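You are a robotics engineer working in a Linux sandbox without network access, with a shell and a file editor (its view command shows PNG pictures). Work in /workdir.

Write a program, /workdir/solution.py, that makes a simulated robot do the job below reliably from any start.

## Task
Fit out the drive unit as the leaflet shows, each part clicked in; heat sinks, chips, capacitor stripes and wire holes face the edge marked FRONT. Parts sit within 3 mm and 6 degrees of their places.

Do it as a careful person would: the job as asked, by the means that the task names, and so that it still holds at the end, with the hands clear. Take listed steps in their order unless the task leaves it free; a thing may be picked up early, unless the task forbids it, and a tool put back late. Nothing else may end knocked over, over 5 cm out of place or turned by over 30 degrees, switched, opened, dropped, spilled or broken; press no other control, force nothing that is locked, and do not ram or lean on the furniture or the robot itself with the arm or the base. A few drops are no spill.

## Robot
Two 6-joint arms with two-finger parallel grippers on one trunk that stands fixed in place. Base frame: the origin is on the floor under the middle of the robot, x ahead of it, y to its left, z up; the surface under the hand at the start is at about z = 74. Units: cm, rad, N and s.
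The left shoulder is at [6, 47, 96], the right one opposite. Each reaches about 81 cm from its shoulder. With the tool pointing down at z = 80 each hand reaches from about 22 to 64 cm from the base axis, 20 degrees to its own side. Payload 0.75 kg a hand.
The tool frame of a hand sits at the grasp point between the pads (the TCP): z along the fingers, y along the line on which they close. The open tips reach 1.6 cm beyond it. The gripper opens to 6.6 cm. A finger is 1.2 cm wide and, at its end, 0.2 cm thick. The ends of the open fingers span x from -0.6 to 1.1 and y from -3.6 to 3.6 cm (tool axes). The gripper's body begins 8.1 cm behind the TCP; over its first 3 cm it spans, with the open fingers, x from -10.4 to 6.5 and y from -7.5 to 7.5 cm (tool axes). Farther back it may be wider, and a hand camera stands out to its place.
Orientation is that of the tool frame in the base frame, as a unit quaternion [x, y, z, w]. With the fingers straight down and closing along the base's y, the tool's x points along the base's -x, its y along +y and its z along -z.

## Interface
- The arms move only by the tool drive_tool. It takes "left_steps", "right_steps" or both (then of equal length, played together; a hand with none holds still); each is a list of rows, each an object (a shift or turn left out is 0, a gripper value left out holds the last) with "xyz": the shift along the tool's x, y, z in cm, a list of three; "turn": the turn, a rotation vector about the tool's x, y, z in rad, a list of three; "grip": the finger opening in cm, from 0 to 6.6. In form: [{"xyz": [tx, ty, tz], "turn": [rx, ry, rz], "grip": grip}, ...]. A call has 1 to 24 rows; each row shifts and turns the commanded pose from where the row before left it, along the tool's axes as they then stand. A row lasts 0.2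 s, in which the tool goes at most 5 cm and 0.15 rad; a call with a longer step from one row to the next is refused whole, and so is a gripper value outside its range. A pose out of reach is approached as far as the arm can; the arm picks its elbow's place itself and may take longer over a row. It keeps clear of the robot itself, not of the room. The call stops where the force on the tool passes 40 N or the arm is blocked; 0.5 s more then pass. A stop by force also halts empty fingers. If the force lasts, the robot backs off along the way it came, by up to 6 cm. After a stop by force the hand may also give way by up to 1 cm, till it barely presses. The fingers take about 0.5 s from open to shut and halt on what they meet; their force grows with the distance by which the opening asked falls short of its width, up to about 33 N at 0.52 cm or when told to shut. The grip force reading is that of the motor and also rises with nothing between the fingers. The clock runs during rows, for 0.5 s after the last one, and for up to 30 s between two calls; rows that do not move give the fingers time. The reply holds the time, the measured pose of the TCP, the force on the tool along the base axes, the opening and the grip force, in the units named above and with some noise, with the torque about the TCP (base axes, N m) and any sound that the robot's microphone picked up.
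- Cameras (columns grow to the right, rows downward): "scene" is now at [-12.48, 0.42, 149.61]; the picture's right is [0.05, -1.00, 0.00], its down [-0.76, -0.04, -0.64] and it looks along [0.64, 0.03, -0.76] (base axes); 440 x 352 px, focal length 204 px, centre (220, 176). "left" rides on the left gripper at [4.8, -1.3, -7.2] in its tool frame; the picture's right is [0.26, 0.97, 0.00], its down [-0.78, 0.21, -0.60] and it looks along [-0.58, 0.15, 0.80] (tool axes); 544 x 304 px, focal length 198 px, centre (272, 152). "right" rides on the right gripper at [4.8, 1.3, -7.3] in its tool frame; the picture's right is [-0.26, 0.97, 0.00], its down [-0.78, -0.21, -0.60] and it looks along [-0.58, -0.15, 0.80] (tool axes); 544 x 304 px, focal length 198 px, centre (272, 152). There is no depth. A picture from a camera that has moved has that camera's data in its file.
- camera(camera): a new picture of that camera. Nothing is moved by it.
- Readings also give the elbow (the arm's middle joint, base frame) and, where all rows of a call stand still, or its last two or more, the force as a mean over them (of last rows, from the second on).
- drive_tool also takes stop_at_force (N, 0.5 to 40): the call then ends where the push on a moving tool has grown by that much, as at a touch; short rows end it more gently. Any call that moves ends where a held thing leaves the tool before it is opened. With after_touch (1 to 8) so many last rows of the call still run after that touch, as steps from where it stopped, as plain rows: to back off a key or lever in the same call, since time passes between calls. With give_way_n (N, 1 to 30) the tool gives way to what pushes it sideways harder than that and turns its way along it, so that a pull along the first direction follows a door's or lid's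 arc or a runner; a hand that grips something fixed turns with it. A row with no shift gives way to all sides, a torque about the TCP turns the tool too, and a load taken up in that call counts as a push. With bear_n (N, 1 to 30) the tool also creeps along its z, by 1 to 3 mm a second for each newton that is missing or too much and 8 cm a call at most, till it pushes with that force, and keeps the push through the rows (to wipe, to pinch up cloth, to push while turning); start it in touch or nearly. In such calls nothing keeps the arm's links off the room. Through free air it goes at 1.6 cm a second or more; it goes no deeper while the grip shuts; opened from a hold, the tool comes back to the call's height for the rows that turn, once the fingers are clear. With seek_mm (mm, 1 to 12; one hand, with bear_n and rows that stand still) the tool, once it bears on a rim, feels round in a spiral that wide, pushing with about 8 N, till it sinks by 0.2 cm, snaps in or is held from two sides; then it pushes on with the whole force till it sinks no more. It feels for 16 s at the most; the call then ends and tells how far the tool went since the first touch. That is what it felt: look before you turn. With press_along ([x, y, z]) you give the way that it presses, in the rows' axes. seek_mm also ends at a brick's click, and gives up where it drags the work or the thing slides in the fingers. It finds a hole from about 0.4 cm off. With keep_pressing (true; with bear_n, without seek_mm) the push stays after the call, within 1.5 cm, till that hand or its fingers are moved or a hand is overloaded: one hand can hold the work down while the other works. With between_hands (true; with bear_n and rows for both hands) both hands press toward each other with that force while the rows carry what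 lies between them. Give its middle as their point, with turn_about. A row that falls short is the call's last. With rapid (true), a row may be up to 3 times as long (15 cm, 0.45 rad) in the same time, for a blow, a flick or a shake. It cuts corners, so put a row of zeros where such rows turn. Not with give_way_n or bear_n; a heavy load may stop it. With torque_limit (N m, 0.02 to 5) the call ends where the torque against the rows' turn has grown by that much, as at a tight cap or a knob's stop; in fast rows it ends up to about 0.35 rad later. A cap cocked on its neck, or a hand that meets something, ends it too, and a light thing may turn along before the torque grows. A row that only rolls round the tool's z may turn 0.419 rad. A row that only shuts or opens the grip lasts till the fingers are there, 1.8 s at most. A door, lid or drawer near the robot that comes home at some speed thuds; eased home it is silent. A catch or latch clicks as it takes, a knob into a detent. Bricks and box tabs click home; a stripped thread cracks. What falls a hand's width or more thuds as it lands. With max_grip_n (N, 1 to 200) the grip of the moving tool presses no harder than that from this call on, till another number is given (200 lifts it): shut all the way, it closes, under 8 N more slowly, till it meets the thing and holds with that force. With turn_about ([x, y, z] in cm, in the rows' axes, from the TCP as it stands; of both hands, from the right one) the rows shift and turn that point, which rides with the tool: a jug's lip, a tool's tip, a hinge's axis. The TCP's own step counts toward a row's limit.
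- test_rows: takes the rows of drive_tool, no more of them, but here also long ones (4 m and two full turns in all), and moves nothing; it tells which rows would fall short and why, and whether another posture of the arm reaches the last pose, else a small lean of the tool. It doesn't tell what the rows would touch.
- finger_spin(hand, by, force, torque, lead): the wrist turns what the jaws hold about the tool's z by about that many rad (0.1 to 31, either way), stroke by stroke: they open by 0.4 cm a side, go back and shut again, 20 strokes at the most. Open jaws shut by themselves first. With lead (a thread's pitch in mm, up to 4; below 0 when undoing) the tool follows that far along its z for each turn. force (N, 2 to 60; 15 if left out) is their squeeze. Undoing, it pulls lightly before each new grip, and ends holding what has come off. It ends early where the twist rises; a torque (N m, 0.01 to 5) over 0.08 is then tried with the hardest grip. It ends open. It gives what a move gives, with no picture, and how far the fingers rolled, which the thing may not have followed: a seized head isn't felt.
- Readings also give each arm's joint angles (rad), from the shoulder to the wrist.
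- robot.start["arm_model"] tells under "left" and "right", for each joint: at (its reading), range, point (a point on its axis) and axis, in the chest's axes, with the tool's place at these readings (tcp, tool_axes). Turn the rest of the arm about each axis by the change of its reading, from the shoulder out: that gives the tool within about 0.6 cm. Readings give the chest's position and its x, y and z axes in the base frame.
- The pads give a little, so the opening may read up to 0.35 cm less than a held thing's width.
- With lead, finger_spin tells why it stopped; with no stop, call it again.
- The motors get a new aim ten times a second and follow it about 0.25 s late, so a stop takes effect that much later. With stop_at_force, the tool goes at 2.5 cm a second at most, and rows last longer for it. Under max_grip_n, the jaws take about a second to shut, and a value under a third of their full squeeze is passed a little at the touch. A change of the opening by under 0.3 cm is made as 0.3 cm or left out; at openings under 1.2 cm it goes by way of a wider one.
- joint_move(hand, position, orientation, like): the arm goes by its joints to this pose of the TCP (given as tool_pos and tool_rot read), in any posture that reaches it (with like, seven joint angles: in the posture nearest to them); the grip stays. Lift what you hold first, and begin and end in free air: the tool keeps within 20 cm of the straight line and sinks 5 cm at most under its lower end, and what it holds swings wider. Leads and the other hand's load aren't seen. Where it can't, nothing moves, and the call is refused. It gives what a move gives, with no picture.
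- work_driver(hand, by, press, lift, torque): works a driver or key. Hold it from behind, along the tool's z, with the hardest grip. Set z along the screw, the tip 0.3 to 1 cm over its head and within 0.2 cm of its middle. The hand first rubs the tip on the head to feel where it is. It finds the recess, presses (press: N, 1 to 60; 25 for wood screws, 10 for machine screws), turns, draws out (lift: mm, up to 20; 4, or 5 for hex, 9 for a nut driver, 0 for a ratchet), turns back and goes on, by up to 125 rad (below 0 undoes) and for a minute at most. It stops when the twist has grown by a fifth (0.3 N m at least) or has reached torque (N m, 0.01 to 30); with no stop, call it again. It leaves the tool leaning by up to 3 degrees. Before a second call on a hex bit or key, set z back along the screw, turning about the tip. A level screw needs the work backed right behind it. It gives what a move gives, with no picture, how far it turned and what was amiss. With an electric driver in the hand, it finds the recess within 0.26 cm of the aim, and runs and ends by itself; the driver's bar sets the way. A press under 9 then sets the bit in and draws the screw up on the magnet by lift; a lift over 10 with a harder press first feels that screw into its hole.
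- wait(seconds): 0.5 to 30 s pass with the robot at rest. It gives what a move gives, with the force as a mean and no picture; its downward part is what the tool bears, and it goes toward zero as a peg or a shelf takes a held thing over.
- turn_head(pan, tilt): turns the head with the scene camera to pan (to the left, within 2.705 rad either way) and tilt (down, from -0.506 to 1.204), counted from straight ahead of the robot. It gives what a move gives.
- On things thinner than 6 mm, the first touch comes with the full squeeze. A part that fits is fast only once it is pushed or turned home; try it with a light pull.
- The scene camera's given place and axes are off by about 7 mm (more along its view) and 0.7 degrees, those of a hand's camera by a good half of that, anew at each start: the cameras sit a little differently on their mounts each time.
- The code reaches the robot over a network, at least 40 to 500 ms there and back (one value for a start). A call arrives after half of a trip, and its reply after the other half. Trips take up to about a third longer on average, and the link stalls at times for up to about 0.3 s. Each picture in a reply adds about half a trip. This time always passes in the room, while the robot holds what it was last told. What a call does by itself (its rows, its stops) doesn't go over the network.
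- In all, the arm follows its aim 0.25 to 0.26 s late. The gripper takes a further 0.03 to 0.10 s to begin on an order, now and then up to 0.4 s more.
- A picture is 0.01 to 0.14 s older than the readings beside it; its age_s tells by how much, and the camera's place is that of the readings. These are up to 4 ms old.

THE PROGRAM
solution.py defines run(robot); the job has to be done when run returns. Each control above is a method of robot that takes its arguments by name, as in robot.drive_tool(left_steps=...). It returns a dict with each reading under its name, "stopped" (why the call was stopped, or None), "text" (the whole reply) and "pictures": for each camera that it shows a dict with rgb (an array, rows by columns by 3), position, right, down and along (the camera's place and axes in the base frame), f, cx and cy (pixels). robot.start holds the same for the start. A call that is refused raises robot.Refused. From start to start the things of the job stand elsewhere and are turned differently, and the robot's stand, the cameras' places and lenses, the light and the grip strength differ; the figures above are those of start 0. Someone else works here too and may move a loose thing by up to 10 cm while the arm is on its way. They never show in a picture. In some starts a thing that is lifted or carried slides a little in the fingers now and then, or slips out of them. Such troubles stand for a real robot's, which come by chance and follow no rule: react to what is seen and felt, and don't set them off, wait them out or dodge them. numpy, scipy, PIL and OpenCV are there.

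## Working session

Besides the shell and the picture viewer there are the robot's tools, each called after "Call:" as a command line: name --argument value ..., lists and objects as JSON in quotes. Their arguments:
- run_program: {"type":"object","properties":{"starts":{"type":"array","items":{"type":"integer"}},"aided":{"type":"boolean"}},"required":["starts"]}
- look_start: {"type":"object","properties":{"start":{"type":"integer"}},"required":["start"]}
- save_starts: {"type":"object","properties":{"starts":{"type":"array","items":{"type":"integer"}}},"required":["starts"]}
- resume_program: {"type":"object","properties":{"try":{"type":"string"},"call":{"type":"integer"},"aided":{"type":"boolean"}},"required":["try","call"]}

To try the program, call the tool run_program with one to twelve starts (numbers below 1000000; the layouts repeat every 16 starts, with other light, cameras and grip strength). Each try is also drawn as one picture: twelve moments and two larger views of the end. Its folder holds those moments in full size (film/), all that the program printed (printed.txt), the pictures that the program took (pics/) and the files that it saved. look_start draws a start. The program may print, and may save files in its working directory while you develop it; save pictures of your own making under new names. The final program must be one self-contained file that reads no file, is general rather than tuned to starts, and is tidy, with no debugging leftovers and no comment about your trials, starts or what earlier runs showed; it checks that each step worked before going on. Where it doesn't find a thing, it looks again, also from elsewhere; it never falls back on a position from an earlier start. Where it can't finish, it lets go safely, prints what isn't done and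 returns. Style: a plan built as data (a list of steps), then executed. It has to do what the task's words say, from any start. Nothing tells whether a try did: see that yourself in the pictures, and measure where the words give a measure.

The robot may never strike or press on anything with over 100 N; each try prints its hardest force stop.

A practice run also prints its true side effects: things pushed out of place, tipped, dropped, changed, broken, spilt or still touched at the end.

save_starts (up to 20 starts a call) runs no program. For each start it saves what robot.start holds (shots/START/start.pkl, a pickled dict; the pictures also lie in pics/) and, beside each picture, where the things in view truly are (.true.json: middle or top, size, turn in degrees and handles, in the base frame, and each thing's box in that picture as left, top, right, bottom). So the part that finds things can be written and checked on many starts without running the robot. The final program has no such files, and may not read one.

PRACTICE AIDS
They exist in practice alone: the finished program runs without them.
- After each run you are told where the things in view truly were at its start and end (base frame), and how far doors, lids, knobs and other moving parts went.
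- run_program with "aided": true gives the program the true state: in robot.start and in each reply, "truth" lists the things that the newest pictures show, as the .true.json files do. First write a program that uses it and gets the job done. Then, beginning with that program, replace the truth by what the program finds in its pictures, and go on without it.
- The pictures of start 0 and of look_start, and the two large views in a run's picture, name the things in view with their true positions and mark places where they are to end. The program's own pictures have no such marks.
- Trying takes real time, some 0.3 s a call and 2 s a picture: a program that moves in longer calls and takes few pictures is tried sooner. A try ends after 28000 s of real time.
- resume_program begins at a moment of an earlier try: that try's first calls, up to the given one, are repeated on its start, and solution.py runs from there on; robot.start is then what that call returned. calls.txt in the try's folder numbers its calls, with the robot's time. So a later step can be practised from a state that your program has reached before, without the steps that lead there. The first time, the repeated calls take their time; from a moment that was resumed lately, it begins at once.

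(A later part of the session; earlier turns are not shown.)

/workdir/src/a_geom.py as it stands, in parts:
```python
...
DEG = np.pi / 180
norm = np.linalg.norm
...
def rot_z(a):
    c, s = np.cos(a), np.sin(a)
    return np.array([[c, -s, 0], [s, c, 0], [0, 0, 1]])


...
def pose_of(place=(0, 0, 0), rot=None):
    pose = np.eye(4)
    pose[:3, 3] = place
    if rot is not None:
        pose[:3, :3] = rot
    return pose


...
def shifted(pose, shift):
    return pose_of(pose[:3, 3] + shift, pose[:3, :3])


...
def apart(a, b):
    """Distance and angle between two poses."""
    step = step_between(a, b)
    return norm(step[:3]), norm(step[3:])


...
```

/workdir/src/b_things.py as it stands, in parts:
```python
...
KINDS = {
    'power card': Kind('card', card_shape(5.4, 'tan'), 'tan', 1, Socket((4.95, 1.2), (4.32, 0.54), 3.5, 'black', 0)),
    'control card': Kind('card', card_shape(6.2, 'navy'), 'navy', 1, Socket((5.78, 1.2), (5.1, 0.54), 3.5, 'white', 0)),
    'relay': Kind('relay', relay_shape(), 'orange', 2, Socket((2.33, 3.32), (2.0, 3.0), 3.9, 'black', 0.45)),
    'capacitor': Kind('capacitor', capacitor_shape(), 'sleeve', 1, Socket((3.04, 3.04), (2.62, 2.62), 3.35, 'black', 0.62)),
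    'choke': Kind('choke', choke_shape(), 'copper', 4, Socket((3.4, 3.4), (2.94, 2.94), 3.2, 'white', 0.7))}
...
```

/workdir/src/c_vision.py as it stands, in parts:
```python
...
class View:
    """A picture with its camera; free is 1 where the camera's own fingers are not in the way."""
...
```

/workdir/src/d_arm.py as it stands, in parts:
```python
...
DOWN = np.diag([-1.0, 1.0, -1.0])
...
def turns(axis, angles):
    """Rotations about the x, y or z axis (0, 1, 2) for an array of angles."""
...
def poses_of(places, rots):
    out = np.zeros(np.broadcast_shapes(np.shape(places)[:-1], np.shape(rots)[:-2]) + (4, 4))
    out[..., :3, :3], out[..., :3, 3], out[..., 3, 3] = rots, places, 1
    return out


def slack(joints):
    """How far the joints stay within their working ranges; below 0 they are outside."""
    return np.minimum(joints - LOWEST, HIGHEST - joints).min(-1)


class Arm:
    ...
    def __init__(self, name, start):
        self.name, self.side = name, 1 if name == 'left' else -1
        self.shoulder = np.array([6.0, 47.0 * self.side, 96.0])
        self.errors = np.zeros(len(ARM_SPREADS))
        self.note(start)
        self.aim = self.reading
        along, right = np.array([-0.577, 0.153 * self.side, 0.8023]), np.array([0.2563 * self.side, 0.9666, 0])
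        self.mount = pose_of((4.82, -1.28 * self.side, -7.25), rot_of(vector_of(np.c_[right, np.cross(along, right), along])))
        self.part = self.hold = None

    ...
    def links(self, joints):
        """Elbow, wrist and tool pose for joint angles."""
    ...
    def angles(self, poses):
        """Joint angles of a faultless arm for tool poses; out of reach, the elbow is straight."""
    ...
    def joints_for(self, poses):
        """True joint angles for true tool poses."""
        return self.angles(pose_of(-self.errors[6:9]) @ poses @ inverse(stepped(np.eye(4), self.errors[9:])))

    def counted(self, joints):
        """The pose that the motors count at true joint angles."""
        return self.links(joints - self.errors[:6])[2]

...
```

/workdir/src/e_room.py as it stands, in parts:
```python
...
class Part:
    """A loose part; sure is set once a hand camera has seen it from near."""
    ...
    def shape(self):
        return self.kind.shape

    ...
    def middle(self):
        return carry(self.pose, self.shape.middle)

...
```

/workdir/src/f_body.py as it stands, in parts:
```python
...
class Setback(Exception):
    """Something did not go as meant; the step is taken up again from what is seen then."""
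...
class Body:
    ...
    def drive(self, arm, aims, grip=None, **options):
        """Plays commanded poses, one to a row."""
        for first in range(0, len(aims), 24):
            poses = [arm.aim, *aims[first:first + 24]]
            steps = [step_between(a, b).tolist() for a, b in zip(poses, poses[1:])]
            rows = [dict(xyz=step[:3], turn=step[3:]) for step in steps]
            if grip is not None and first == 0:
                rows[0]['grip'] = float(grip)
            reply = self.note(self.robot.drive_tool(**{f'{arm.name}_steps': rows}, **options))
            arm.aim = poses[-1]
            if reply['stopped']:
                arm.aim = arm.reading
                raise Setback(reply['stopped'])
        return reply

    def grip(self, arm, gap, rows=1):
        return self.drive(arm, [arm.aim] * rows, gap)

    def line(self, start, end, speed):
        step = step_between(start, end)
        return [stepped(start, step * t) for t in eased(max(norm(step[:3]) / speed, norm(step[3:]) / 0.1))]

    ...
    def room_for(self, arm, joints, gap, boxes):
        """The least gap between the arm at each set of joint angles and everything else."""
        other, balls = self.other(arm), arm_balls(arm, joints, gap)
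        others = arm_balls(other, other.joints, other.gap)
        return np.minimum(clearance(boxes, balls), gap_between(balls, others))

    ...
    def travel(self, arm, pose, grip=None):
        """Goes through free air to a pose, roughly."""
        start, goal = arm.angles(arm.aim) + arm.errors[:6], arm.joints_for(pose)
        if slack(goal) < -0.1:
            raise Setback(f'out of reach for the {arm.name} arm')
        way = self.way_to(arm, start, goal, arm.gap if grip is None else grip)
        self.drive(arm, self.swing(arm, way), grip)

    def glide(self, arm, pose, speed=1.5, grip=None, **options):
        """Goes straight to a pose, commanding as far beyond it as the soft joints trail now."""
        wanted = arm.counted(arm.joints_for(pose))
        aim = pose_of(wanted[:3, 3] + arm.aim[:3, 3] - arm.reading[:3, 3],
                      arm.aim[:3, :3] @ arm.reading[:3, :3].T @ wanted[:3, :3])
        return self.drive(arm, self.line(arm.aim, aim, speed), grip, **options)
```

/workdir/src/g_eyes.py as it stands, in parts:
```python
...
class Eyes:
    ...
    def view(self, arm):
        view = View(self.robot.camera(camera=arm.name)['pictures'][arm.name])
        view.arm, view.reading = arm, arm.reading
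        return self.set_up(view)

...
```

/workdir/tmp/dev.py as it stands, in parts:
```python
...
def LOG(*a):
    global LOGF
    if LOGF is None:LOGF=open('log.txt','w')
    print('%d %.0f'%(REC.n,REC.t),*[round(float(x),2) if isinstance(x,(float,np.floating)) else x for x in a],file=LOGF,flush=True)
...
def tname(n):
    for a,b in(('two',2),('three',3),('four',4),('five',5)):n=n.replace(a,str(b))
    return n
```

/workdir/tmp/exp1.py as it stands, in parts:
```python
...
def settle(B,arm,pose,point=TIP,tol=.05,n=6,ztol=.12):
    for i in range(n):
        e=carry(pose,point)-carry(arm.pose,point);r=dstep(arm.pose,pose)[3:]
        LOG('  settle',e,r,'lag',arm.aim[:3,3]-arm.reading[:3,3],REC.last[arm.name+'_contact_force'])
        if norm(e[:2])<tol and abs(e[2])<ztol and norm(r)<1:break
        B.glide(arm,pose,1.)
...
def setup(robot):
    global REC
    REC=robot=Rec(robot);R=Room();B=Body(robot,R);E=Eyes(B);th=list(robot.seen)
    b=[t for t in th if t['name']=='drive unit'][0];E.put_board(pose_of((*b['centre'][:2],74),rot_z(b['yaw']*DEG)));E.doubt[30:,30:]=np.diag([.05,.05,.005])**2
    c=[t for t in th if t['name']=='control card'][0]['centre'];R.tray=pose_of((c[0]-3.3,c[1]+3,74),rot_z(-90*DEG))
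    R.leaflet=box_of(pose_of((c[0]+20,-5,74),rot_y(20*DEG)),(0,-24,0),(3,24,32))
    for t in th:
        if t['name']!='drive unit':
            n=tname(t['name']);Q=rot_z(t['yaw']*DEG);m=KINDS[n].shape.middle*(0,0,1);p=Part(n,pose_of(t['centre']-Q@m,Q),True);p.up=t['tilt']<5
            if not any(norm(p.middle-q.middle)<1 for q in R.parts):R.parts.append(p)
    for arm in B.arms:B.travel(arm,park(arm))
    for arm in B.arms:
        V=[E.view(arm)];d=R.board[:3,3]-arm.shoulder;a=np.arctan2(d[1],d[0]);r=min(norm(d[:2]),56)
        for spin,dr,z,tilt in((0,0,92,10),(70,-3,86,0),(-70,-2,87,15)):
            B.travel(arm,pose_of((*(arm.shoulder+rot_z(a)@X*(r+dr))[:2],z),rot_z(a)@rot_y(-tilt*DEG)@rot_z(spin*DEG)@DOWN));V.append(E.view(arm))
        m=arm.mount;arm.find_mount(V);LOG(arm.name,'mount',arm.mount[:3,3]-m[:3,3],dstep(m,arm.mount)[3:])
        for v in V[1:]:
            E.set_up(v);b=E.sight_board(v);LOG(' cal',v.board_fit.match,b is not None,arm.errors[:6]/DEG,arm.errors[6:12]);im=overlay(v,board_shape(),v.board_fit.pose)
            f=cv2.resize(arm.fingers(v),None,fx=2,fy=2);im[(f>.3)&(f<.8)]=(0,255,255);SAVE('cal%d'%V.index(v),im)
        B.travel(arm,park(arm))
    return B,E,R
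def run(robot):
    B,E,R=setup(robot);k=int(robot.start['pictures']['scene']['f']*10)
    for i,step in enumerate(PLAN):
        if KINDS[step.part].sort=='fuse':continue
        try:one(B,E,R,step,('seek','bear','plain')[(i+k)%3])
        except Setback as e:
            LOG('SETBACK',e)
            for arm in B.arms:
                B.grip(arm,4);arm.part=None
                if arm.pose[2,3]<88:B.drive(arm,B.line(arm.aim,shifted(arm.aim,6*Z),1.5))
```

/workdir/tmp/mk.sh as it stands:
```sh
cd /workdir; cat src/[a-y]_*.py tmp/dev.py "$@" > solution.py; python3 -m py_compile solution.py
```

View /workdir/tmp/a.png

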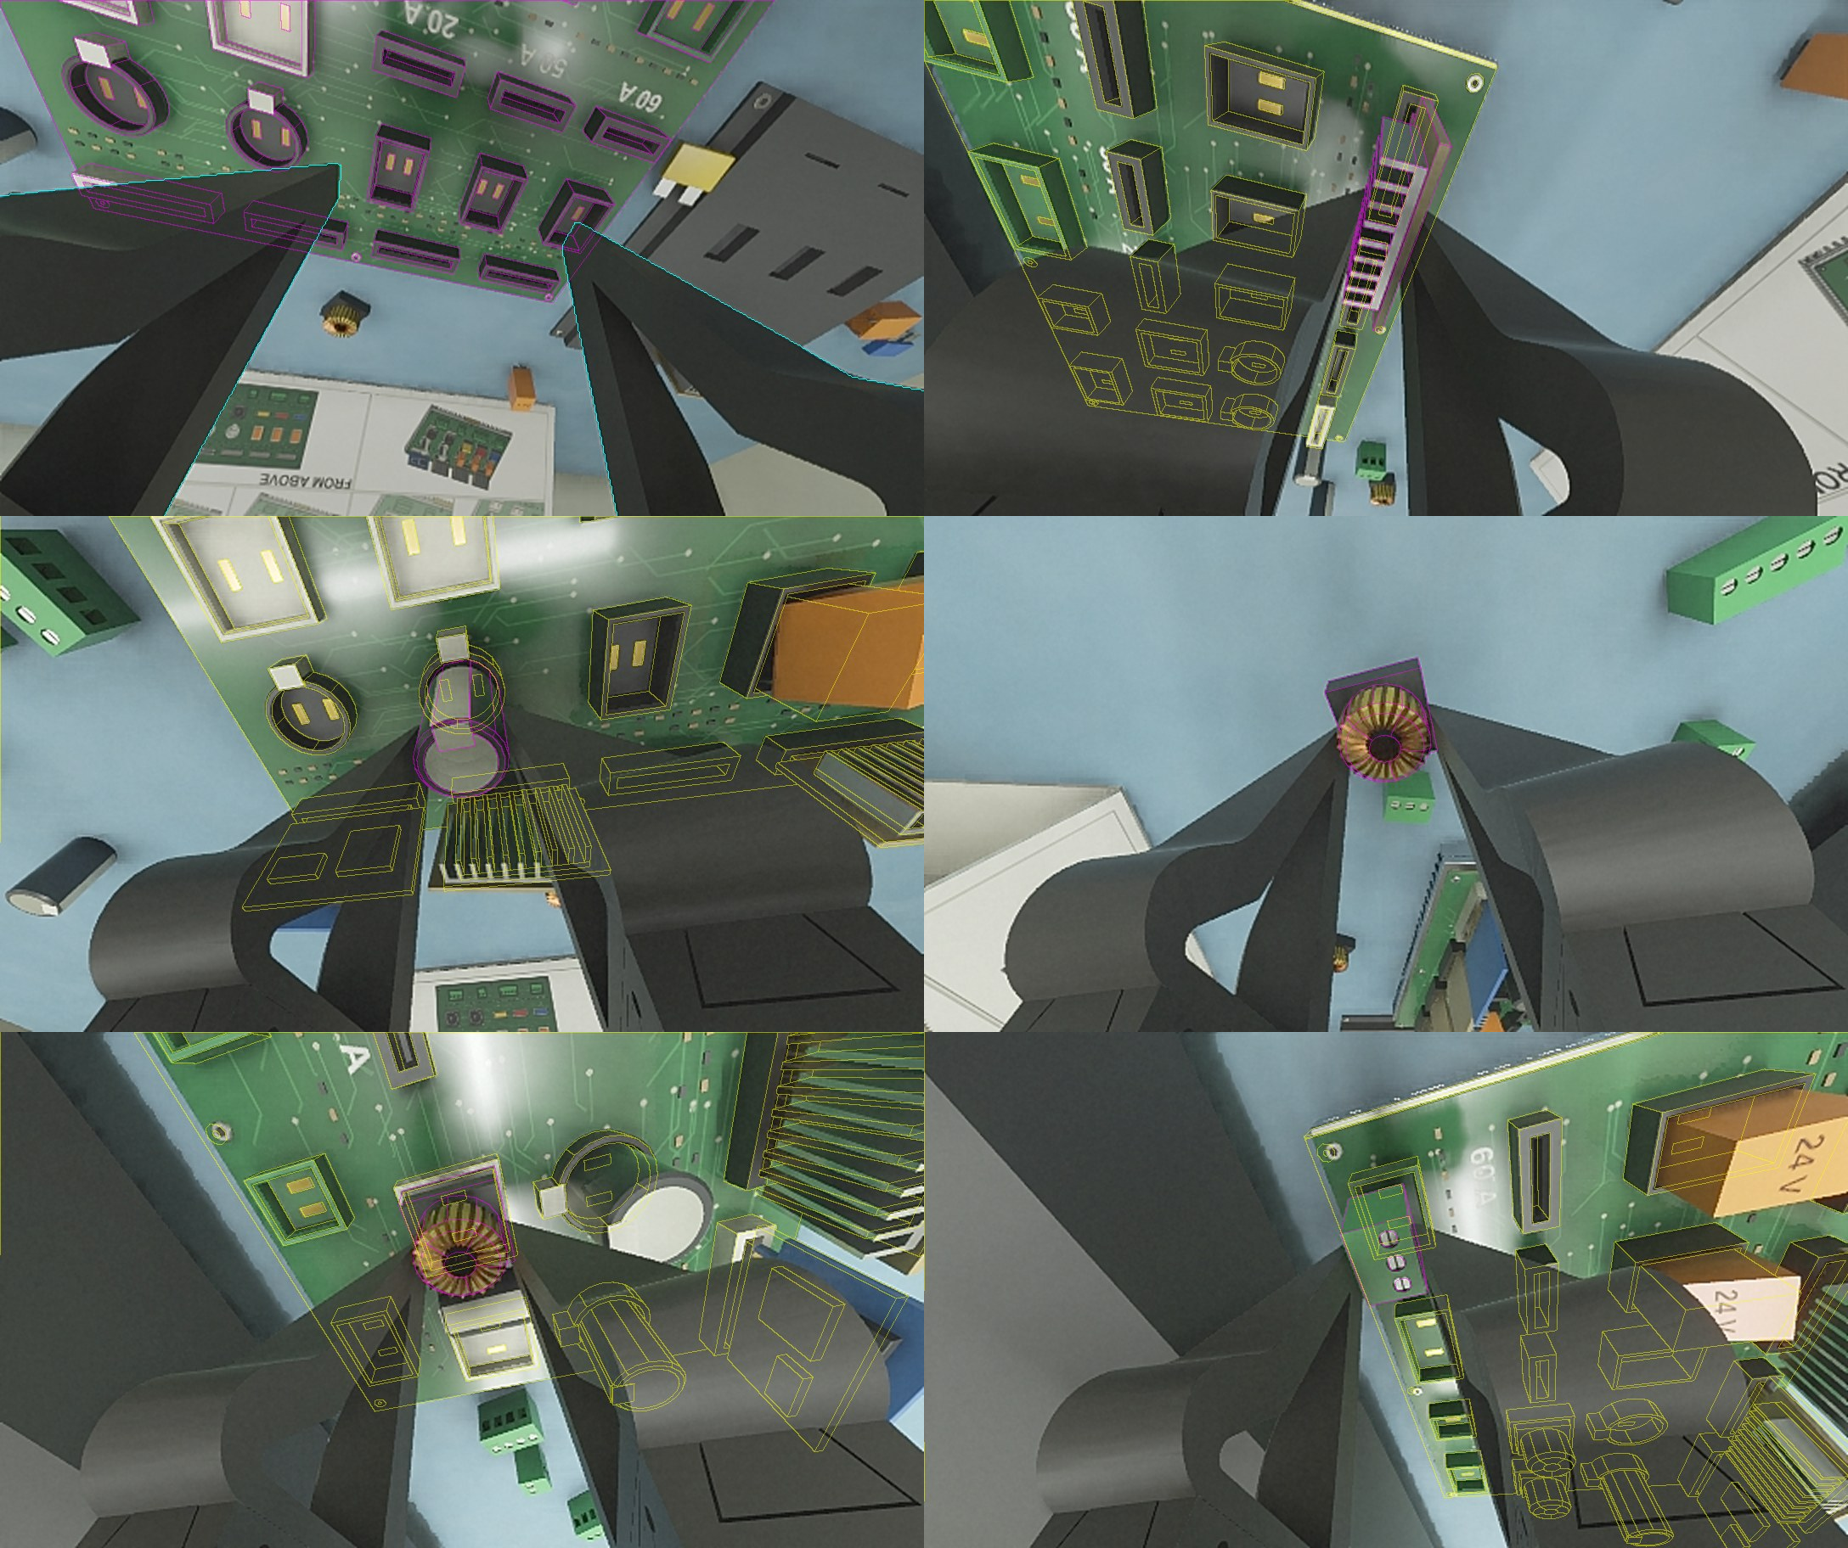

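```bash
cd /workdir && python3 - <<'E'
s=open('src/f_body.py').read()
s=s.replace('''            arm.aim = poses[-1]
            if reply['stopped']:
                arm.aim = arm.reading
                raise Setback(reply['stopped'])
        return reply
''','''            arm.aim = poses[-1]
            for change in np.diff(arm.angles(np.array(poses)), axis=0):
                arm.strain = np.clip(arm.strain + change, -arm.play, arm.play)
            if reply['stopped']:
                arm.aim, arm.strain = arm.reading, np.zeros(6)
                if not options:
                    raise Setback(reply['stopped'])
                break
        return reply
''')
a=s.index('    def glide')
s=s[:a]+'''    def glide(self, arm, pose, speed=1.5, grip=None):
        """Goes straight to a pose, commanding each soft joint as far ahead as it will trail."""
        poses = [arm.reading] + self.line(arm.reading, arm.counted(arm.joints_for(pose)), speed)
        joints = arm.angles(np.array(poses))
        lead, strain, aims = arm.angles(arm.aim) - joints[0] - arm.strain, arm.strain, []
        for before, after in zip(joints, joints[1:]):
            change = after - before
            strain = np.clip(strain + np.where(np.abs(change) > 0.001, 12 * change, 0), -arm.play, arm.play)
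            aims += [before + lead + strain] * (not aims) + [after + lead + strain]
        return self.drive(arm, list(arm.links(np.array(aims))[2]), grip)

    def feel_play(self, arm):
        """Measures how far shoulder and elbow trail their command, by a small move up and down."""
        joints, trails = arm.angles(arm.aim), []
        for share in (1, 0):
            goal = arm.links(joints - share * np.array([0, 0.08, 0.05, 0, -0.13, 0]))[2]
            self.drive(arm, self.line(arm.aim, goal, 1.5))
            trails.append(arm.angles(arm.aim) - arm.angles(arm.reading))
        arm.play[1:3] = np.clip(0.4 * (trails[1] - trails[0])[1:3], 0.003, 0.025)

    def viewpoint(self, arm, place, distance=10.0, unlike=()):
        """A clear pose from which the arm's camera sees a place, not along the given lines of sight; or None."""
        away = place - arm.shoulder
        tilts, spins = (a.ravel() * DEG for a in np.meshgrid(np.arange(-15, 76, 15), np.arange(0, 360, 20)))
        rots = rot_z(np.arctan2(away[1], away[0])) @ turns(1, -tilts) @ turns(2, spins) @ DOWN
        poses = poses_of(place - rots @ (0.9 - 0.08 * distance, 0, distance), rots)
        joints = arm.joints_for(poses)
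        costs = 3 * tilts ** 2 + 0.4 * np.abs(joints - arm.joints).max(1)
        sights = place - (poses @ arm.mount)[:, :3, 3]
        for sight in unlike:
            costs += 25 * (sights @ sight / norm(sights, axis=1) / norm(sight) - 0.88).clip(0)
        boxes = self.room.boxes()
        for i in np.argsort(costs):
            if slack(joints[i]) > 0 and self.room_for(arm, joints[i], arm.gap, boxes) > 2.4:
                return poses[i]
        return None

    def park(self, arm, grip=None):
        pose = pose_of((33, 46 * arm.side, 97), DOWN)
        if apart(arm.pose, pose)[0] > 5:
            self.travel(arm, pose, grip)


'''
open('src/f_body.py','w').write(s)
s=open('src/d_arm.py').read()
s=s.replace('''        self.aim = self.reading
''','''        self.aim = self.reading
        self.play, self.strain = np.array([0.002, 0.012, 0.007, 0.002, 0.002, 0.002]), np.zeros(6)
''')
open('src/d_arm.py','w').write(s)
s=open('tmp/exp1.py').read()
s=s[:s.index('def run(')].replace("for arm in B.arms:B.travel(arm,park(arm))","for arm in B.arms:B.park(arm)\n    robot.camera(camera='scene');VIEWS.append(('scene',None))").replace("        B.travel(arm,park(arm))\n","        B.feel_play(arm);LOG('play',arm.play*1e3);B.park(arm)\n")
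s=s.replace("robot.camera(camera='scene');VIEWS.append(('scene',None))","VIEWS.append(View(robot.camera(camera='scene')['pictures']['scene']));VIEWS[0].truth=robot.truth")
open('tmp/exp2.py','w').write(s+'''
VIEWS=[]
def run(robot):
    B,E,R=setup(robot)
    for arm in B.arms:
        done=[];k=0
        while True:
            todo=[p for p in R.parts if p not in done and (p.middle[1]>0)==(arm.side>0)]
            if not todo:break
            p=min(todo,key=lambda p:norm(p.middle-arm.pose[:3,3]));done.append(p)
            T=B.viewpoint(arm,p.middle,(10,12,14)[k%3]);k+=1
            if T is None:print('no view',p.name,p.middle);continue
            try:B.travel(arm,T)
            except Setback as e:print(e);continue
            v=E.view(arm);v.truth=REC.truth;VIEWS.append(v)
            for t in REC.truth:
                if t['name']!='drive unit':
                    n=tname(t['name']);Q=rot_z(t['yaw']*DEG);q=Part(n,pose_of(t['centre']-Q@(KINDS[n].shape.middle*(0,0,1)),Q),True)
                    if not any(norm(q.middle-o.middle)<1 for o in R.parts):R.parts.append(q)
            if k%3==2:
                LOG('approach');d=(T[:3,2]-Z);T=shifted(T,5*d/norm(d))
                if slack(arm.joints_for(T))>0 and B.room_for(arm,arm.joints_for(T),6.6,R.boxes())>1.5:
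                    settle(B,arm,T,tol=.07,n=5,ztol=.1);v=E.view(arm);v.truth=REC.truth;VIEWS.append(v)
        B.park(arm)
    pickle.dump(dict(board=R.board,tray=R.tray,views=[dict({k:x for k,x in v.__dict__.items() if k not in('arm','free')},free=v.free>.5,hand=getattr(getattr(v,'arm',None),'name',None)) for v in VIEWS]),open('survey.pkl','wb'))
''')
E
sh tmp/mk.sh tmp/exp2.py
```

```text
(no output)
```

Call:
run_program --starts '[96,98,99,100,101,102,105,107,108,109,110,111]' --aided true

```text
start 96: the program ran to its end; ended at 116 s after 80 calls; force stops 0; side effects: none; picture: runs/010_start96/film.png
truly, at the start (base frame, cm): drive unit middle [45.5, -5.2, 76.0], turned 83.0 degrees; power card middle [47.5, 32.0, 77.0], turned -90.0 degrees; power card middle [47.5, 25.0, 77.0], turned -90.0 degrees; power card middle [47.5, 18.0, 77.0], turned -90.0 degrees; control card middle [42.0, 22.0, 77.0], turned -90.0 degrees; relay middle [60.1, 22.6, 75.8], turned -44.0 degrees; relay middle [46.0, 44.2, 75.8], turned 81.0 degrees; capacitor middle [43.1, -25.4, 76.0], turned 152.0 degrees; capacitor middle [31.8, -43.5, 76.0], turned 93.0 degrees; choke middle [39.8, -44.5, 75.2], turned 73.0 degrees; choke middle [47.1, -43.6, 75.2], turned 61.0 degrees; blue fuse middle [24.3, 34.8, 74.4], turned -80.0 degrees; red fuse middle [38.7, 35.4, 75.7], turned 0.0 degrees; yellow fuse middle [60.5, 38.0, 74.4], turned -38.0 degrees; three-way terminal block middle [30.9, -14.5, 75.3], turned -171.0 degrees; five-way terminal block middle [61.1, -36.0, 75.3], turned 155.0 degrees
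truly, at the end (base frame, cm): drive unit middle [45.5, -5.2, 76.0], turned 83.0 degrees; power card middle [47.5, 32.0, 77.0], turned -90.0 degrees; power card middle [47.5, 25.0, 77.0], turned -90.0 degrees; power card middle [47.5, 18.0, 77.0], turned -90.0 degrees; control card middle [42.0, 22.0, 77.0], turned -90.0 degrees; relay middle [60.1, 22.6, 75.8], turned -44.0 degrees; relay middle [46.0, 44.2, 75.8], turned 81.0 degrees; capacitor middle [43.1, -25.4, 76.0], turned 152.0 degrees; capacitor middle [31.8, -43.5, 76.0], turned 93.0 degrees; choke middle [39.8, -44.5, 75.2], turned 73.0 degrees; choke middle [47.1, -43.6, 75.2], turned 61.0 degrees; blue fuse middle [24.3, 34.8, 74.4], turned -80.0 degrees; red fuse middle [38.7, 35.4, 75.7], turned 0.0 degrees; three-way terminal block middle [30.9, -14.5, 75.3], turned -171.0 degrees; five-way terminal block middle [61.1, -36.0, 75.3], turned 155.0 degrees; two-way terminal block middle [25.2, -25.3, 75.3], turned 149.0 degrees

start 98: the program ran to its end; ended at 116 s after 87 calls; force stops 0; side effects: none; picture: runs/010_start98/film.png
truly, at the start (base frame, cm): drive unit middle [49.0, -5.0, 76.0], turned -90.0 degrees; power card middle [57.5, 32.0, 77.0], turned -90.0 degrees; power card middle [57.5, 25.0, 77.0], turned -90.0 degrees; power card middle [57.5, 18.0, 77.0], turned -90.0 degrees; control card middle [52.0, 22.0, 77.0], turned -90.0 degrees; relay middle [71.4, 17.4, 75.8], turned 91.0 degrees; relay middle [76.5, 28.6, 75.8], turned -70.0 degrees; relay middle [35.8, 14.5, 74.9], turned -175.0 degrees; capacitor middle [59.3, -22.5, 76.0], turned -161.0 degrees; capacitor middle [49.0, -23.9, 76.0], turned -56.0 degrees; choke middle [48.0, -38.2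, 75.2], turned -149.0 degrees; choke middle [58.4, -36.5, 75.2], turned -146.0 degrees; blue fuse middle [31.8, 30.7, 74.4], turned 59.0 degrees; red fuse middle [29.7, 3.4, 74.4], turned 102.0 degrees; three-way terminal block middle [64.0, -19.4, 75.3], turned -162.0 degrees; five-way terminal block middle [32.3, -22.0, 75.3], turned -13.0 degrees
truly, at the end (base frame, cm): drive unit middle [49.0, -5.0, 76.0], turned -90.0 degrees; power card middle [57.5, 32.0, 77.0], turned -90.0 degrees; power card middle [57.5, 25.0, 77.0], turned -90.0 degrees; power card middle [57.5, 18.0, 77.0], turned -90.0 degrees; control card middle [52.0, 22.0, 77.0], turned -90.0 degrees; relay middle [71.4, 17.4, 75.8], turned 91.0 degrees; relay middle [76.5, 28.6, 75.8], turned -70.0 degrees; relay middle [35.8, 14.5, 74.9], turned -175.0 degrees; capacitor middle [59.3, -22.5, 76.0], turned -161.0 degrees; capacitor middle [49.0, -23.9, 76.0], turned -56.0 degrees; choke middle [48.0, -38.2, 75.2], turned -149.0 degrees; choke middle [58.4, -36.5, 75.2], turned -146.0 degrees; blue fuse middle [31.8, 30.7, 74.4], turned 59.0 degrees; red fuse middle [29.7, 3.4, 74.4], turned 102.0 degrees; five-way terminal block middle [32.3, -22.0, 75.3], turned -13.0 degrees; four-way terminal block middle [43.9, -32.9, 75.3], turned 89.0 degrees

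start 99: the program ran to its end; ended at 129 s after 88 calls; force stops 0; side effects: none; picture: runs/010_start99/film.png
truly, at the start (base frame, cm): drive unit middle [48.0, 2.0, 76.0], turned -4.0 degrees; power card middle [57.5, 32.0, 77.0], turned -90.0 degrees; power card middle [57.5, 25.0, 77.0], turned -90.0 degrees; power card middle [57.5, 18.0, 77.0], turned -90.0 degrees; control card middle [52.0, 22.0, 77.0], turned -90.0 degrees; relay middle [67.4, 38.8, 75.8], turned -154.0 degrees; relay middle [55.6, 38.8, 74.9], turned 141.0 degrees; relay middle [48.8, -12.2, 75.8], turned 28.0 degrees; capacitor middle [48.5, -21.7, 76.0], turned -79.0 degrees; capacitor middle [64.8, -28.2, 76.0], turned -121.0 degrees; choke middle [38.2, -33.0, 75.2], turned -49.0 degrees; choke middle [48.5, -35.3, 75.2], turned 28.0 degrees; blue fuse middle [32.0, 21.7, 74.4], turned 124.0 degrees; red fuse middle [62.4, 20.5, 74.4], turned -142.0 degrees; yellow fuse middle [74.9, 31.4, 74.4], turned -31.0 degrees; three-way terminal block middle [54.0, -18.1, 75.3], turned 42.0 degrees
truly, at the end (base frame, cm): drive unit middle [48.0, 2.0, 76.0], turned -4.0 degrees; power card middle [57.5, 32.0, 77.0], turned -90.0 degrees; power card middle [57.5, 25.0, 77.0], turned -90.0 degrees; power card middle [57.5, 18.0, 77.0], turned -90.0 degrees; control card middle [52.0, 22.0, 77.0], turned -90.0 degrees; relay middle [67.4, 38.8, 75.8], turned -154.0 degrees; relay middle [55.6, 38.8, 74.9], turned 141.0 degrees; relay middle [48.8, -12.2, 75.8], turned 28.0 degrees; capacitor middle [48.5, -21.7, 76.0], turned -79.0 degrees; capacitor middle [64.8, -28.2, 76.0], turned -121.0 degrees; choke middle [38.2, -33.0, 75.2], turned -49.0 degrees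; choke middle [48.5, -35.3, 75.2], turned 28.0 degrees; blue fuse middle [32.0, 21.7, 74.4], turned 124.0 degrees; three-way terminal block middle [54.0, -18.1, 75.3], turned 42.0 degrees; five-way terminal block middle [62.3, -17.1, 75.3], turned -119.0 degrees; two-way terminal block middle [43.1, -25.5, 75.3], turned -49.0 degrees

start 100: the program crashed; ended at 85 s after 61 calls; force stops 0; side effects: none; picture: runs/010_start100/film.png
truly, at the start (base frame, cm): drive unit middle [47.6, -7.6, 76.0], turned -87.0 degrees; power card middle [57.5, 32.0, 77.0], turned -90.0 degrees; power card middle [57.5, 25.0, 77.0], turned -90.0 degrees; power card middle [57.5, 18.0, 77.0], turned -90.0 degrees; control card middle [52.0, 22.0, 77.0], turned -90.0 degrees; relay middle [33.4, 18.2, 75.8], turned 2.0 degrees; relay middle [45.9, 44.1, 75.8], turned 42.0 degrees; relay middle [65.0, 22.3, 75.8], turned -167.0 degrees; capacitor middle [51.9, -30.8, 76.0], turned 36.0 degrees; capacitor middle [57.2, -27.1, 76.0], turned -85.0 degrees; choke middle [62.2, -12.8, 75.2], turned -85.0 degrees; choke middle [61.9, -44.2, 75.2], turned 144.0 degrees; blue fuse middle [32.2, -1.6, 74.4], turned 109.0 degrees; red fuse middle [54.7, 11.7, 74.7], turned 65.0 degrees; three-way terminal block middle [71.6, -27.9, 75.3], turned -156.0 degrees; five-way terminal block middle [40.6, -34.4, 75.3], turned -46.0 degrees
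truly, at the end (base frame, cm): drive unit middle [47.6, -7.6, 76.0], turned -87.0 degrees; power card middle [57.5, 32.0, 77.0], turned -90.0 degrees; power card middle [57.5, 25.0, 77.0], turned -90.0 degrees; power card middle [57.5, 18.0, 77.0], turned -90.0 degrees; control card middle [52.0, 22.0, 77.0], turned -90.0 degrees; relay middle [33.4, 18.2, 75.8], turned 2.0 degrees; relay middle [45.9, 44.1, 75.8], turned 42.0 degrees; capacitor middle [51.9, -30.8, 76.0], turned 36.0 degrees; capacitor middle [57.2, -27.1, 76.0], turned -85.0 degrees; choke middle [61.9, -44.2, 75.2], turned 144.0 degrees; blue fuse middle [32.2, -1.6, 74.4], turned 109.0 degrees; three-way terminal block middle [71.6, -27.9, 75.3], turned -156.0 degrees; five-way terminal block middle [40.6, -34.4, 75.3], turned -46.0 degrees; two-way terminal block middle [34.3, -41.1, 75.3], turned -37.0 degrees; four-way terminal block middle [49.6, -36.5, 75.3], turned 168.0 degrees; leaflet middle [78.2, -2.2, 87.3], turned -92.0 degrees
Traceback (most recent call last):
  File "solution.py", line 1153, in run
    n=tname(t['name']);Q=rot_z(t['yaw']*DEG);q=Part(n,pose_of(t['centre']-Q@(KINDS[n].shape.middle*(0,0,1)),Q),True)
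                                                                             ~~~~~^^^
KeyError: 'leaflet'

start 101: the program ran to its end; ended at 125 s after 90 calls; force stops 0; side effects: none; picture: runs/010_start101/film.png
truly, at the start (base frame, cm): drive unit middle [45.3, -4.8, 76.0], turned -90.0 degrees; power card middle [52.5, 32.0, 77.0], turned -90.0 degrees; power card middle [52.5, 25.0, 77.0], turned -90.0 degrees; power card middle [52.5, 18.0, 77.0], turned -90.0 degrees; control card middle [47.0, 22.0, 77.0], turned -90.0 degrees; relay middle [60.1, 12.5, 75.8], turned 99.0 degrees; relay middle [60.9, -8.3, 75.8], turned 100.0 degrees; relay middle [37.8, 11.4, 75.4], turned 1.0 degrees; capacitor middle [49.3, -25.3, 76.0], turned -153.0 degrees; capacitor middle [44.7, -44.5, 76.0], turned -95.0 degrees; choke middle [27.2, -6.1, 75.2], turned -158.0 degrees; choke middle [41.7, -27.4, 75.2], turned 94.0 degrees; blue fuse middle [58.8, 22.5, 74.4], turned -7.0 degrees; red fuse middle [49.1, 44.2, 74.4], turned -48.0 degrees; yellow fuse middle [66.4, 26.5, 74.4], turned -20.0 degrees; three-way terminal block middle [53.3, -32.8, 75.3], turned 142.0 degrees
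truly, at the end (base frame, cm): drive unit middle [45.3, -4.8, 76.0], turned -90.0 degrees; power card middle [52.5, 32.0, 77.0], turned -90.0 degrees; power card middle [52.5, 25.0, 77.0], turned -90.0 degrees; power card middle [52.5, 18.0, 77.0], turned -90.0 degrees; control card middle [47.0, 22.0, 77.0], turned -90.0 degrees; relay middle [60.9, -8.3, 75.8], turned 100.0 degrees; relay middle [37.8, 11.4, 75.4], turned 1.0 degrees; capacitor middle [49.3, -25.3, 76.0], turned -153.0 degrees; capacitor middle [44.7, -44.5, 76.0], turned -95.0 degrees; choke middle [27.2, -6.1, 75.2], turned -158.0 degrees; choke middle [41.7, -27.4, 75.2], turned 94.0 degrees; three-way terminal block middle [53.3, -32.8, 75.3], turned 142.0 degrees; five-way terminal block middle [45.2, -35.8, 75.3], turned 95.0 degrees; four-way terminal block middle [39.8, -36.6, 75.3], turned 160.0 degrees

start 102: the program ran to its end; ended at 121 s after 89 calls; force stops 0; side effects: none; picture: runs/010_start102/film.png
truly, at the start (base frame, cm): drive unit middle [50.8, -2.8, 76.0], turned -165.0 degrees; power card middle [57.5, 32.0, 77.0], turned -90.0 degrees; power card middle [57.5, 25.0, 77.0], turned -90.0 degrees; power card middle [57.5, 18.0, 77.0], turned -90.0 degrees; control card middle [52.0, 22.0, 77.0], turned -90.0 degrees; relay middle [36.3, 33.9, 75.8], turned -149.0 degrees; relay middle [51.3, 38.9, 74.9], turned -107.0 degrees; capacitor middle [56.2, -30.4, 76.0], turned -76.0 degrees; capacitor middle [48.0, -38.3, 76.0], turned -96.0 degrees; choke middle [38.1, -21.2, 75.2], turned 52.0 degrees; choke middle [71.7, -31.2, 75.2], turned -82.0 degrees; blue fuse middle [29.0, 19.6, 74.4], turned -156.0 degrees; red fuse middle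 [71.4, 25.2, 74.4], turned 84.0 degrees; yellow fuse middle [66.3, 16.1, 74.4], turned -75.0 degrees; three-way terminal block middle [40.0, -27.6, 75.3], turned -131.0 degrees; five-way terminal block middle [38.9, -33.0, 75.3], turned -129.0 degrees
truly, at the end (base frame, cm): drive unit middle [50.8, -2.8, 76.0], turned -165.0 degrees; power card middle [57.5, 32.0, 77.0], turned -90.0 degrees; power card middle [57.5, 25.0, 77.0], turned -90.0 degrees; power card middle [57.5, 18.0, 77.0], turned -90.0 degrees; control card middle [52.0, 22.0, 77.0], turned -90.0 degrees; relay middle [36.3, 33.9, 75.8], turned -149.0 degrees; relay middle [51.3, 38.9, 74.9], turned -107.0 degrees; capacitor middle [56.2, -30.4, 76.0], turned -76.0 degrees; capacitor middle [48.0, -38.3, 76.0], turned -96.0 degrees; choke middle [38.1, -21.2, 75.2], turned 52.0 degrees; choke middle [71.7, -31.2, 75.2], turned -82.0 degrees; blue fuse middle [29.0, 19.6, 74.4], turned -156.0 degrees; three-way terminal block middle [40.0, -27.6, 75.3], turned -131.0 degrees; five-way terminal block middle [38.9, -33.0, 75.3], turned -129.0 degrees; two-way terminal block middle [45.7, -19.0, 75.3], turned 42.0 degrees; four-way terminal block middle [54.3, -23.3, 75.3], turned -139.0 degrees

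start 105: the program crashed; ended at 103 s after 76 calls; force stops 0; side effects: none; picture: runs/010_start105/film.png
truly, at the start (base frame, cm): drive unit middle [54.0, 0.5, 76.0], turned -89.0 degrees; power card middle [52.5, 37.0, 77.0], turned -90.0 degrees; power card middle [52.5, 30.0, 77.0], turned -90.0 degrees; power card middle [52.5, 23.0, 77.0], turned -90.0 degrees; control card middle [47.0, 27.0, 77.0], turned -90.0 degrees; relay middle [68.8, 39.5, 75.8], turned 172.0 degrees; relay middle [35.8, 11.7, 75.8], turned -173.0 degrees; relay middle [43.6, 18.2, 76.2], turned 102.0 degrees; capacitor middle [34.3, -12.7, 76.0], turned -45.0 degrees; capacitor middle [56.7, -18.6, 76.0], turned -69.0 degrees; choke middle [57.4, -23.4, 75.2], turned 2.0 degrees; choke middle [26.9, -3.5, 75.2], turned -1.0 degrees; blue fuse middle [26.9, 10.2, 74.4], turned 130.0 degrees; red fuse middle [57.1, 24.9, 75.6], turned 0.0 degrees; yellow fuse middle [34.8, 2.4, 74.4], turned 129.0 degrees; three-way terminal block middle [29.9, -39.0, 75.3], turned -114.0 degrees
truly, at the end (base frame, cm): drive unit middle [54.0, 0.5, 76.0], turned -89.0 degrees; power card middle [52.5, 37.0, 77.0], turned -90.0 degrees; power card middle [52.5, 30.0, 77.0], turned -90.0 degrees; power card middle [52.5, 23.0, 77.0], turned -90.0 degrees; control card middle [47.0, 27.0, 77.0], turned -90.0 degrees; relay middle [68.8, 39.5, 75.8], turned 172.0 degrees; relay middle [35.8, 11.7, 75.8], turned -173.0 degrees; capacitor middle [34.3, -12.7, 76.0], turned -45.0 degrees; choke middle [26.9, -3.5, 75.2], turned -1.0 degrees; blue fuse middle [26.9, 10.2, 74.4], turned 130.0 degrees; red fuse middle [57.1, 24.9, 75.6], turned 0.0 degrees; yellow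 fuse middle [34.8, 2.4, 74.4], turned 129.0 degrees; three-way terminal block middle [29.9, -39.0, 75.3], turned -114.0 degrees; five-way terminal block middle [41.5, -0.1, 75.3], turned 95.0 degrees; leaflet middle [77.4, -6.1, 87.3], turned -94.0 degrees
Traceback (most recent call last):
  File "solution.py", line 1153, in run
    n=tname(t['name']);Q=rot_z(t['yaw']*DEG);q=Part(n,pose_of(t['centre']-Q@(KINDS[n].shape.middle*(0,0,1)),Q),True)
                                                                             ~~~~~^^^
KeyError: 'leaflet'

start 107: the program ran to its end; ended at 110 s after 85 calls; force stops 0; side effects: none; picture: runs/010_start107/film.png
truly, at the start (base frame, cm): drive unit middle [46.2, -0.5, 76.0], turned 37.0 degrees; power card middle [52.5, 37.0, 77.0], turned -90.0 degrees; power card middle [52.5, 30.0, 77.0], turned -90.0 degrees; power card middle [52.5, 23.0, 77.0], turned -90.0 degrees; control card middle [47.0, 27.0, 77.0], turned -90.0 degrees; relay middle [58.3, 19.7, 75.8], turned -65.0 degrees; relay middle [62.9, 35.9, 75.8], turned 117.0 degrees; relay middle [25.6, 29.5, 75.8], turned 29.0 degrees; capacitor middle [42.4, -23.3, 76.0], turned 176.0 degrees; capacitor middle [49.8, -29.2, 76.0], turned -156.0 degrees; choke middle [53.8, -22.0, 75.2], turned -72.0 degrees; choke middle [36.2, -20.9, 75.2], turned 47.0 degrees; blue fuse middle [36.1, 50.9, 74.4], turned 146.0 degrees; red fuse middle [56.8, 28.6, 74.4], turned 90.0 degrees; three-way terminal block middle [31.2, -32.0, 75.3], turned -121.0 degrees; five-way terminal block middle [33.4, -41.6, 75.3], turned -144.0 degrees
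truly, at the end (base frame, cm): drive unit middle [46.2, -0.5, 76.0], turned 37.0 degrees; power card middle [52.5, 37.0, 77.0], turned -90.0 degrees; power card middle [52.5, 30.0, 77.0], turned -90.0 degrees; power card middle [52.5, 23.0, 77.0], turned -90.0 degrees; control card middle [47.0, 27.0, 77.0], turned -90.0 degrees; relay middle [58.3, 19.7, 75.8], turned -65.0 degrees; relay middle [62.9, 35.9, 75.8], turned 117.0 degrees; relay middle [25.6, 29.5, 75.8], turned 29.0 degrees; capacitor middle [42.4, -23.3, 76.0], turned 176.0 degrees; capacitor middle [49.8, -29.2, 76.0], turned -156.0 degrees; choke middle [53.8, -22.0, 75.2], turned -72.0 degrees; choke middle [36.2, -20.9, 75.2], turned 47.0 degrees; blue fuse middle [36.1, 50.9, 74.4], turned 146.0 degrees; yellow fuse middle [55.4, 47.3, 74.4], turned -32.0 degrees; three-way terminal block middle [31.2, -32.0, 75.3], turned -121.0 degrees; five-way terminal block middle [33.4, -41.6, 75.3], turned -144.0 degrees

start 108: the program ran to its end; ended at 113 s after 76 calls; force stops 0; side effects: none; picture: runs/010_start108/film.png
truly, at the start (base frame, cm): drive unit middle [44.1, -5.0, 76.0], turned -90.0 degrees; power card middle [52.5, 32.0, 77.0], turned -90.0 degrees; power card middle [52.5, 25.0, 77.0], turned -90.0 degrees; power card middle [52.5, 18.0, 77.0], turned -90.0 degrees; control card middle [47.0, 22.0, 77.0], turned -90.0 degrees; relay middle [46.8, 39.1, 75.4], turned -159.0 degrees; relay middle [30.9, 26.2, 75.8], turned 123.0 degrees; relay middle [57.8, -1.2, 75.8], turned 21.0 degrees; capacitor middle [34.8, -25.4, 76.0], turned 11.0 degrees; capacitor middle [43.6, -35.6, 76.0], turned -5.0 degrees; choke middle [63.3, -28.0, 75.2],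 turned 24.0 degrees; choke middle [56.6, -35.6, 75.2], turned -25.0 degrees; blue fuse middle [64.8, 41.5, 74.4], turned -19.0 degrees; red fuse middle [60.1, 33.0, 74.4], turned 24.0 degrees; yellow fuse middle [29.8, 8.4, 74.4], turned 159.0 degrees; three-way terminal block middle [62.7, -36.3, 75.3], turned 101.0 degrees
truly, at the end (base frame, cm): drive unit middle [44.1, -5.0, 76.0], turned -90.0 degrees; power card middle [52.5, 32.0, 77.0], turned -90.0 degrees; power card middle [52.5, 25.0, 77.0], turned -90.0 degrees; power card middle [52.5, 18.0, 77.0], turned -90.0 degrees; control card middle [47.0, 22.0, 77.0], turned -90.0 degrees; relay middle [46.8, 39.1, 75.4], turned -159.0 degrees; relay middle [30.9, 26.2, 75.8], turned 123.0 degrees; relay middle [57.8, -1.2, 75.8], turned 21.0 degrees; capacitor middle [34.8, -25.4, 76.0], turned 11.0 degrees; capacitor middle [43.6, -35.6, 76.0], turned -5.0 degrees; choke middle [63.3, -28.0, 75.2], turned 24.0 degrees; choke middle [56.6, -35.6, 75.2], turned -25.0 degrees; blue fuse middle [64.8, 41.5, 74.4], turned -19.0 degrees; red fuse middle [60.1, 33.0, 74.4], turned 24.0 degrees; yellow fuse middle [29.8, 8.4, 74.4], turned 159.0 degrees; three-way terminal block middle [62.7, -36.3, 75.3], turned 101.0 degrees

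start 109: the program ran to its end; ended at 101 s after 78 calls; force stops 0; side effects: none; picture: runs/010_start109/film.png
truly, at the start (base frame, cm): drive unit middle [50.9, -1.0, 76.0], turned -88.0 degrees; power card middle [57.5, 37.0, 77.0], turned -90.0 degrees; power card middle [57.5, 30.0, 77.0], turned -90.0 degrees; power card middle [57.5, 23.0, 77.0], turned -90.0 degrees; control card middle [52.0, 27.0, 77.0], turned -90.0 degrees; relay middle [64.5, 39.3, 75.8], turned -55.0 degrees; relay middle [45.0, 15.4, 75.4], turned 149.0 degrees; relay middle [35.9, 12.4, 75.8], turned -170.0 degrees; capacitor middle [51.7, -19.5, 76.0], turned 113.0 degrees; capacitor middle [56.3, -29.2, 76.0], turned -40.0 degrees; choke middle [38.6, -19.2, 75.2], turned 109.0 degrees; choke middle [47.2, -26.3, 75.2], turned -67.0 degrees; blue fuse middle [32.2, 44.3, 74.4], turned 154.0 degrees; red fuse middle [34.9, 30.0, 74.4], turned -175.0 degrees; yellow fuse middle [30.5, 22.9, 74.4], turned 41.0 degrees; three-way terminal block middle [63.3, -37.6, 75.3], turned -97.0 degrees
truly, at the end (base frame, cm): drive unit middle [50.9, -1.0, 76.0], turned -88.0 degrees; power card middle [57.5, 37.0, 77.0], turned -90.0 degrees; power card middle [57.5, 30.0, 77.0], turned -90.0 degrees; power card middle [57.5, 23.0, 77.0], turned -90.0 degrees; control card middle [52.0, 27.0, 77.0], turned -90.0 degrees; relay middle [64.5, 39.3, 75.8], turned -55.0 degrees; relay middle [45.0, 15.4, 75.4], turned 149.0 degrees; relay middle [35.9, 12.4, 75.8], turned -170.0 degrees; capacitor middle [51.7, -19.5, 76.0], turned 113.0 degrees; capacitor middle [56.3, -29.2, 76.0], turned -40.0 degrees; choke middle [38.6, -19.2, 75.2], turned 109.0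 degrees; choke middle [47.2, -26.3, 75.2], turned -67.0 degrees; blue fuse middle [32.2, 44.3, 74.4], turned 154.0 degrees; red fuse middle [34.9, 30.0, 74.4], turned -175.0 degrees; yellow fuse middle [30.5, 22.9, 74.4], turned 41.0 degrees; three-way terminal block middle [63.3, -37.6, 75.3], turned -97.0 degrees

start 110: the program ran to its end; ended at 148 s after 92 calls; force stops 0; side effects: none; picture: runs/010_start110/film.png
truly, at the start (base frame, cm): drive unit middle [49.7, -3.5, 76.0], turned -85.0 degrees; power card middle [57.5, 32.0, 77.0], turned -90.0 degrees; power card middle [57.5, 25.0, 77.0], turned -90.0 degrees; power card middle [57.5, 18.0, 77.0], turned -90.0 degrees; control card middle [52.0, 22.0, 77.0], turned -90.0 degrees; relay middle [34.2, 40.0, 75.8], turned 94.0 degrees; relay middle [68.1, 25.2, 75.8], turned -105.0 degrees; relay middle [36.3, 21.6, 75.8], turned -141.0 degrees; capacitor middle [46.0, -23.9, 76.0], turned 159.0 degrees; capacitor middle [58.8, -28.9, 76.0], turned -45.0 degrees; choke middle [65.3, -16.0, 75.2], turned 138.0 degrees; choke middle [41.9, -36.3, 75.2], turned -21.0 degrees; blue fuse middle [42.9, 42.6, 74.4], turned -117.0 degrees; red fuse middle [66.1, 31.8, 74.4], turned -6.0 degrees; yellow fuse middle [49.1, 34.7, 75.7], turned 4.0 degrees; three-way terminal block middle [53.9, -39.2, 75.3], turned 24.0 degrees
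truly, at the end (base frame, cm): drive unit middle [49.7, -3.5, 76.0], turned -85.0 degrees; power card middle [57.5, 32.0, 77.0], turned -90.0 degrees; power card middle [57.5, 25.0, 77.0], turned -90.0 degrees; power card middle [57.5, 18.0, 77.0], turned -90.0 degrees; control card middle [52.0, 22.0, 77.0], turned -90.0 degrees; relay middle [34.2, 40.0, 75.8], turned 94.0 degrees; relay middle [68.1, 25.2, 75.8], turned -105.0 degrees; relay middle [36.3, 21.6, 75.8], turned -141.0 degrees; capacitor middle [46.0, -23.9, 76.0], turned 159.0 degrees; capacitor middle [58.8, -28.9, 76.0], turned -45.0 degrees; choke middle [65.3, -16.0, 75.2], turned 138.0 degrees; choke middle [41.9, -36.3, 75.2], turned -21.0 degrees; blue fuse middle [42.9, 42.6, 74.4], turned -117.0 degrees; yellow fuse middle [49.1, 34.7, 75.7], turned 4.0 degrees; three-way terminal block middle [53.9, -39.2, 75.3], turned 24.0 degrees; five-way terminal block middle [33.8, 3.9, 75.3], turned -40.0 degrees

start 111: the program ran to its end; ended at 101 s after 69 calls; force stops 0; side effects: none; picture: runs/010_start111/film.png
truly, at the start (base frame, cm): drive unit middle [39.0, -5.0, 76.0], turned -90.0 degrees; power card middle [47.5, 32.0, 77.0], turned -90.0 degrees; power card middle [47.5, 25.0, 77.0], turned -90.0 degrees; power card middle [47.5, 18.0, 77.0], turned -90.0 degrees; control card middle [42.0, 22.0, 77.0], turned -90.0 degrees; relay middle [53.9, 11.1, 75.8], turned -36.0 degrees; relay middle [45.4, 45.5, 75.8], turned -34.0 degrees; relay middle [27.5, 12.3, 75.8], turned -136.0 degrees; capacitor middle [53.8, -21.7, 76.0], turned 103.0 degrees; capacitor middle [29.7, -34.7, 76.0], turned -83.0 degrees; choke middle [41.2, -49.5, 75.2],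 turned -139.0 degrees; choke middle [55.9, -30.9, 75.2], turned -18.0 degrees; blue fuse middle [55.0, 6.0, 74.4], turned 94.0 degrees; red fuse middle [47.2, 38.2, 74.7], turned 71.0 degrees; yellow fuse middle [25.7, 0.6, 74.4], turned -142.0 degrees; five-way terminal block middle [56.1, -13.8, 75.3], turned -62.0 degrees
truly, at the end (base frame, cm): drive unit middle [39.0, -5.0, 76.0], turned -90.0 degrees; power card middle [47.5, 32.0, 77.0], turned -90.0 degrees; power card middle [47.5, 25.0, 77.0], turned -90.0 degrees; power card middle [47.5, 18.0, 77.0], turned -90.0 degrees; control card middle [42.0, 22.0, 77.0], turned -90.0 degrees; relay middle [53.9, 11.1, 75.8], turned -36.0 degrees; relay middle [45.4, 45.5, 75.8], turned -34.0 degrees; relay middle [27.5, 12.3, 75.8], turned -136.0 degrees; capacitor middle [53.8, -21.7, 76.0], turned 103.0 degrees; capacitor middle [29.7, -34.7, 76.0], turned -83.0 degrees; choke middle [41.2, -49.5, 75.2], turned -139.0 degrees; choke middle [55.9, -30.9, 75.2], turned -18.0 degrees; blue fuse middle [55.0, 6.0, 74.4], turned 94.0 degrees; red fuse middle [47.2, 38.2, 74.7], turned 71.0 degrees; yellow fuse middle [25.7, 0.6, 74.4], turned -142.0 degrees; five-way terminal block middle [56.1, -13.8, 75.3], turned -62.0 degrees
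```

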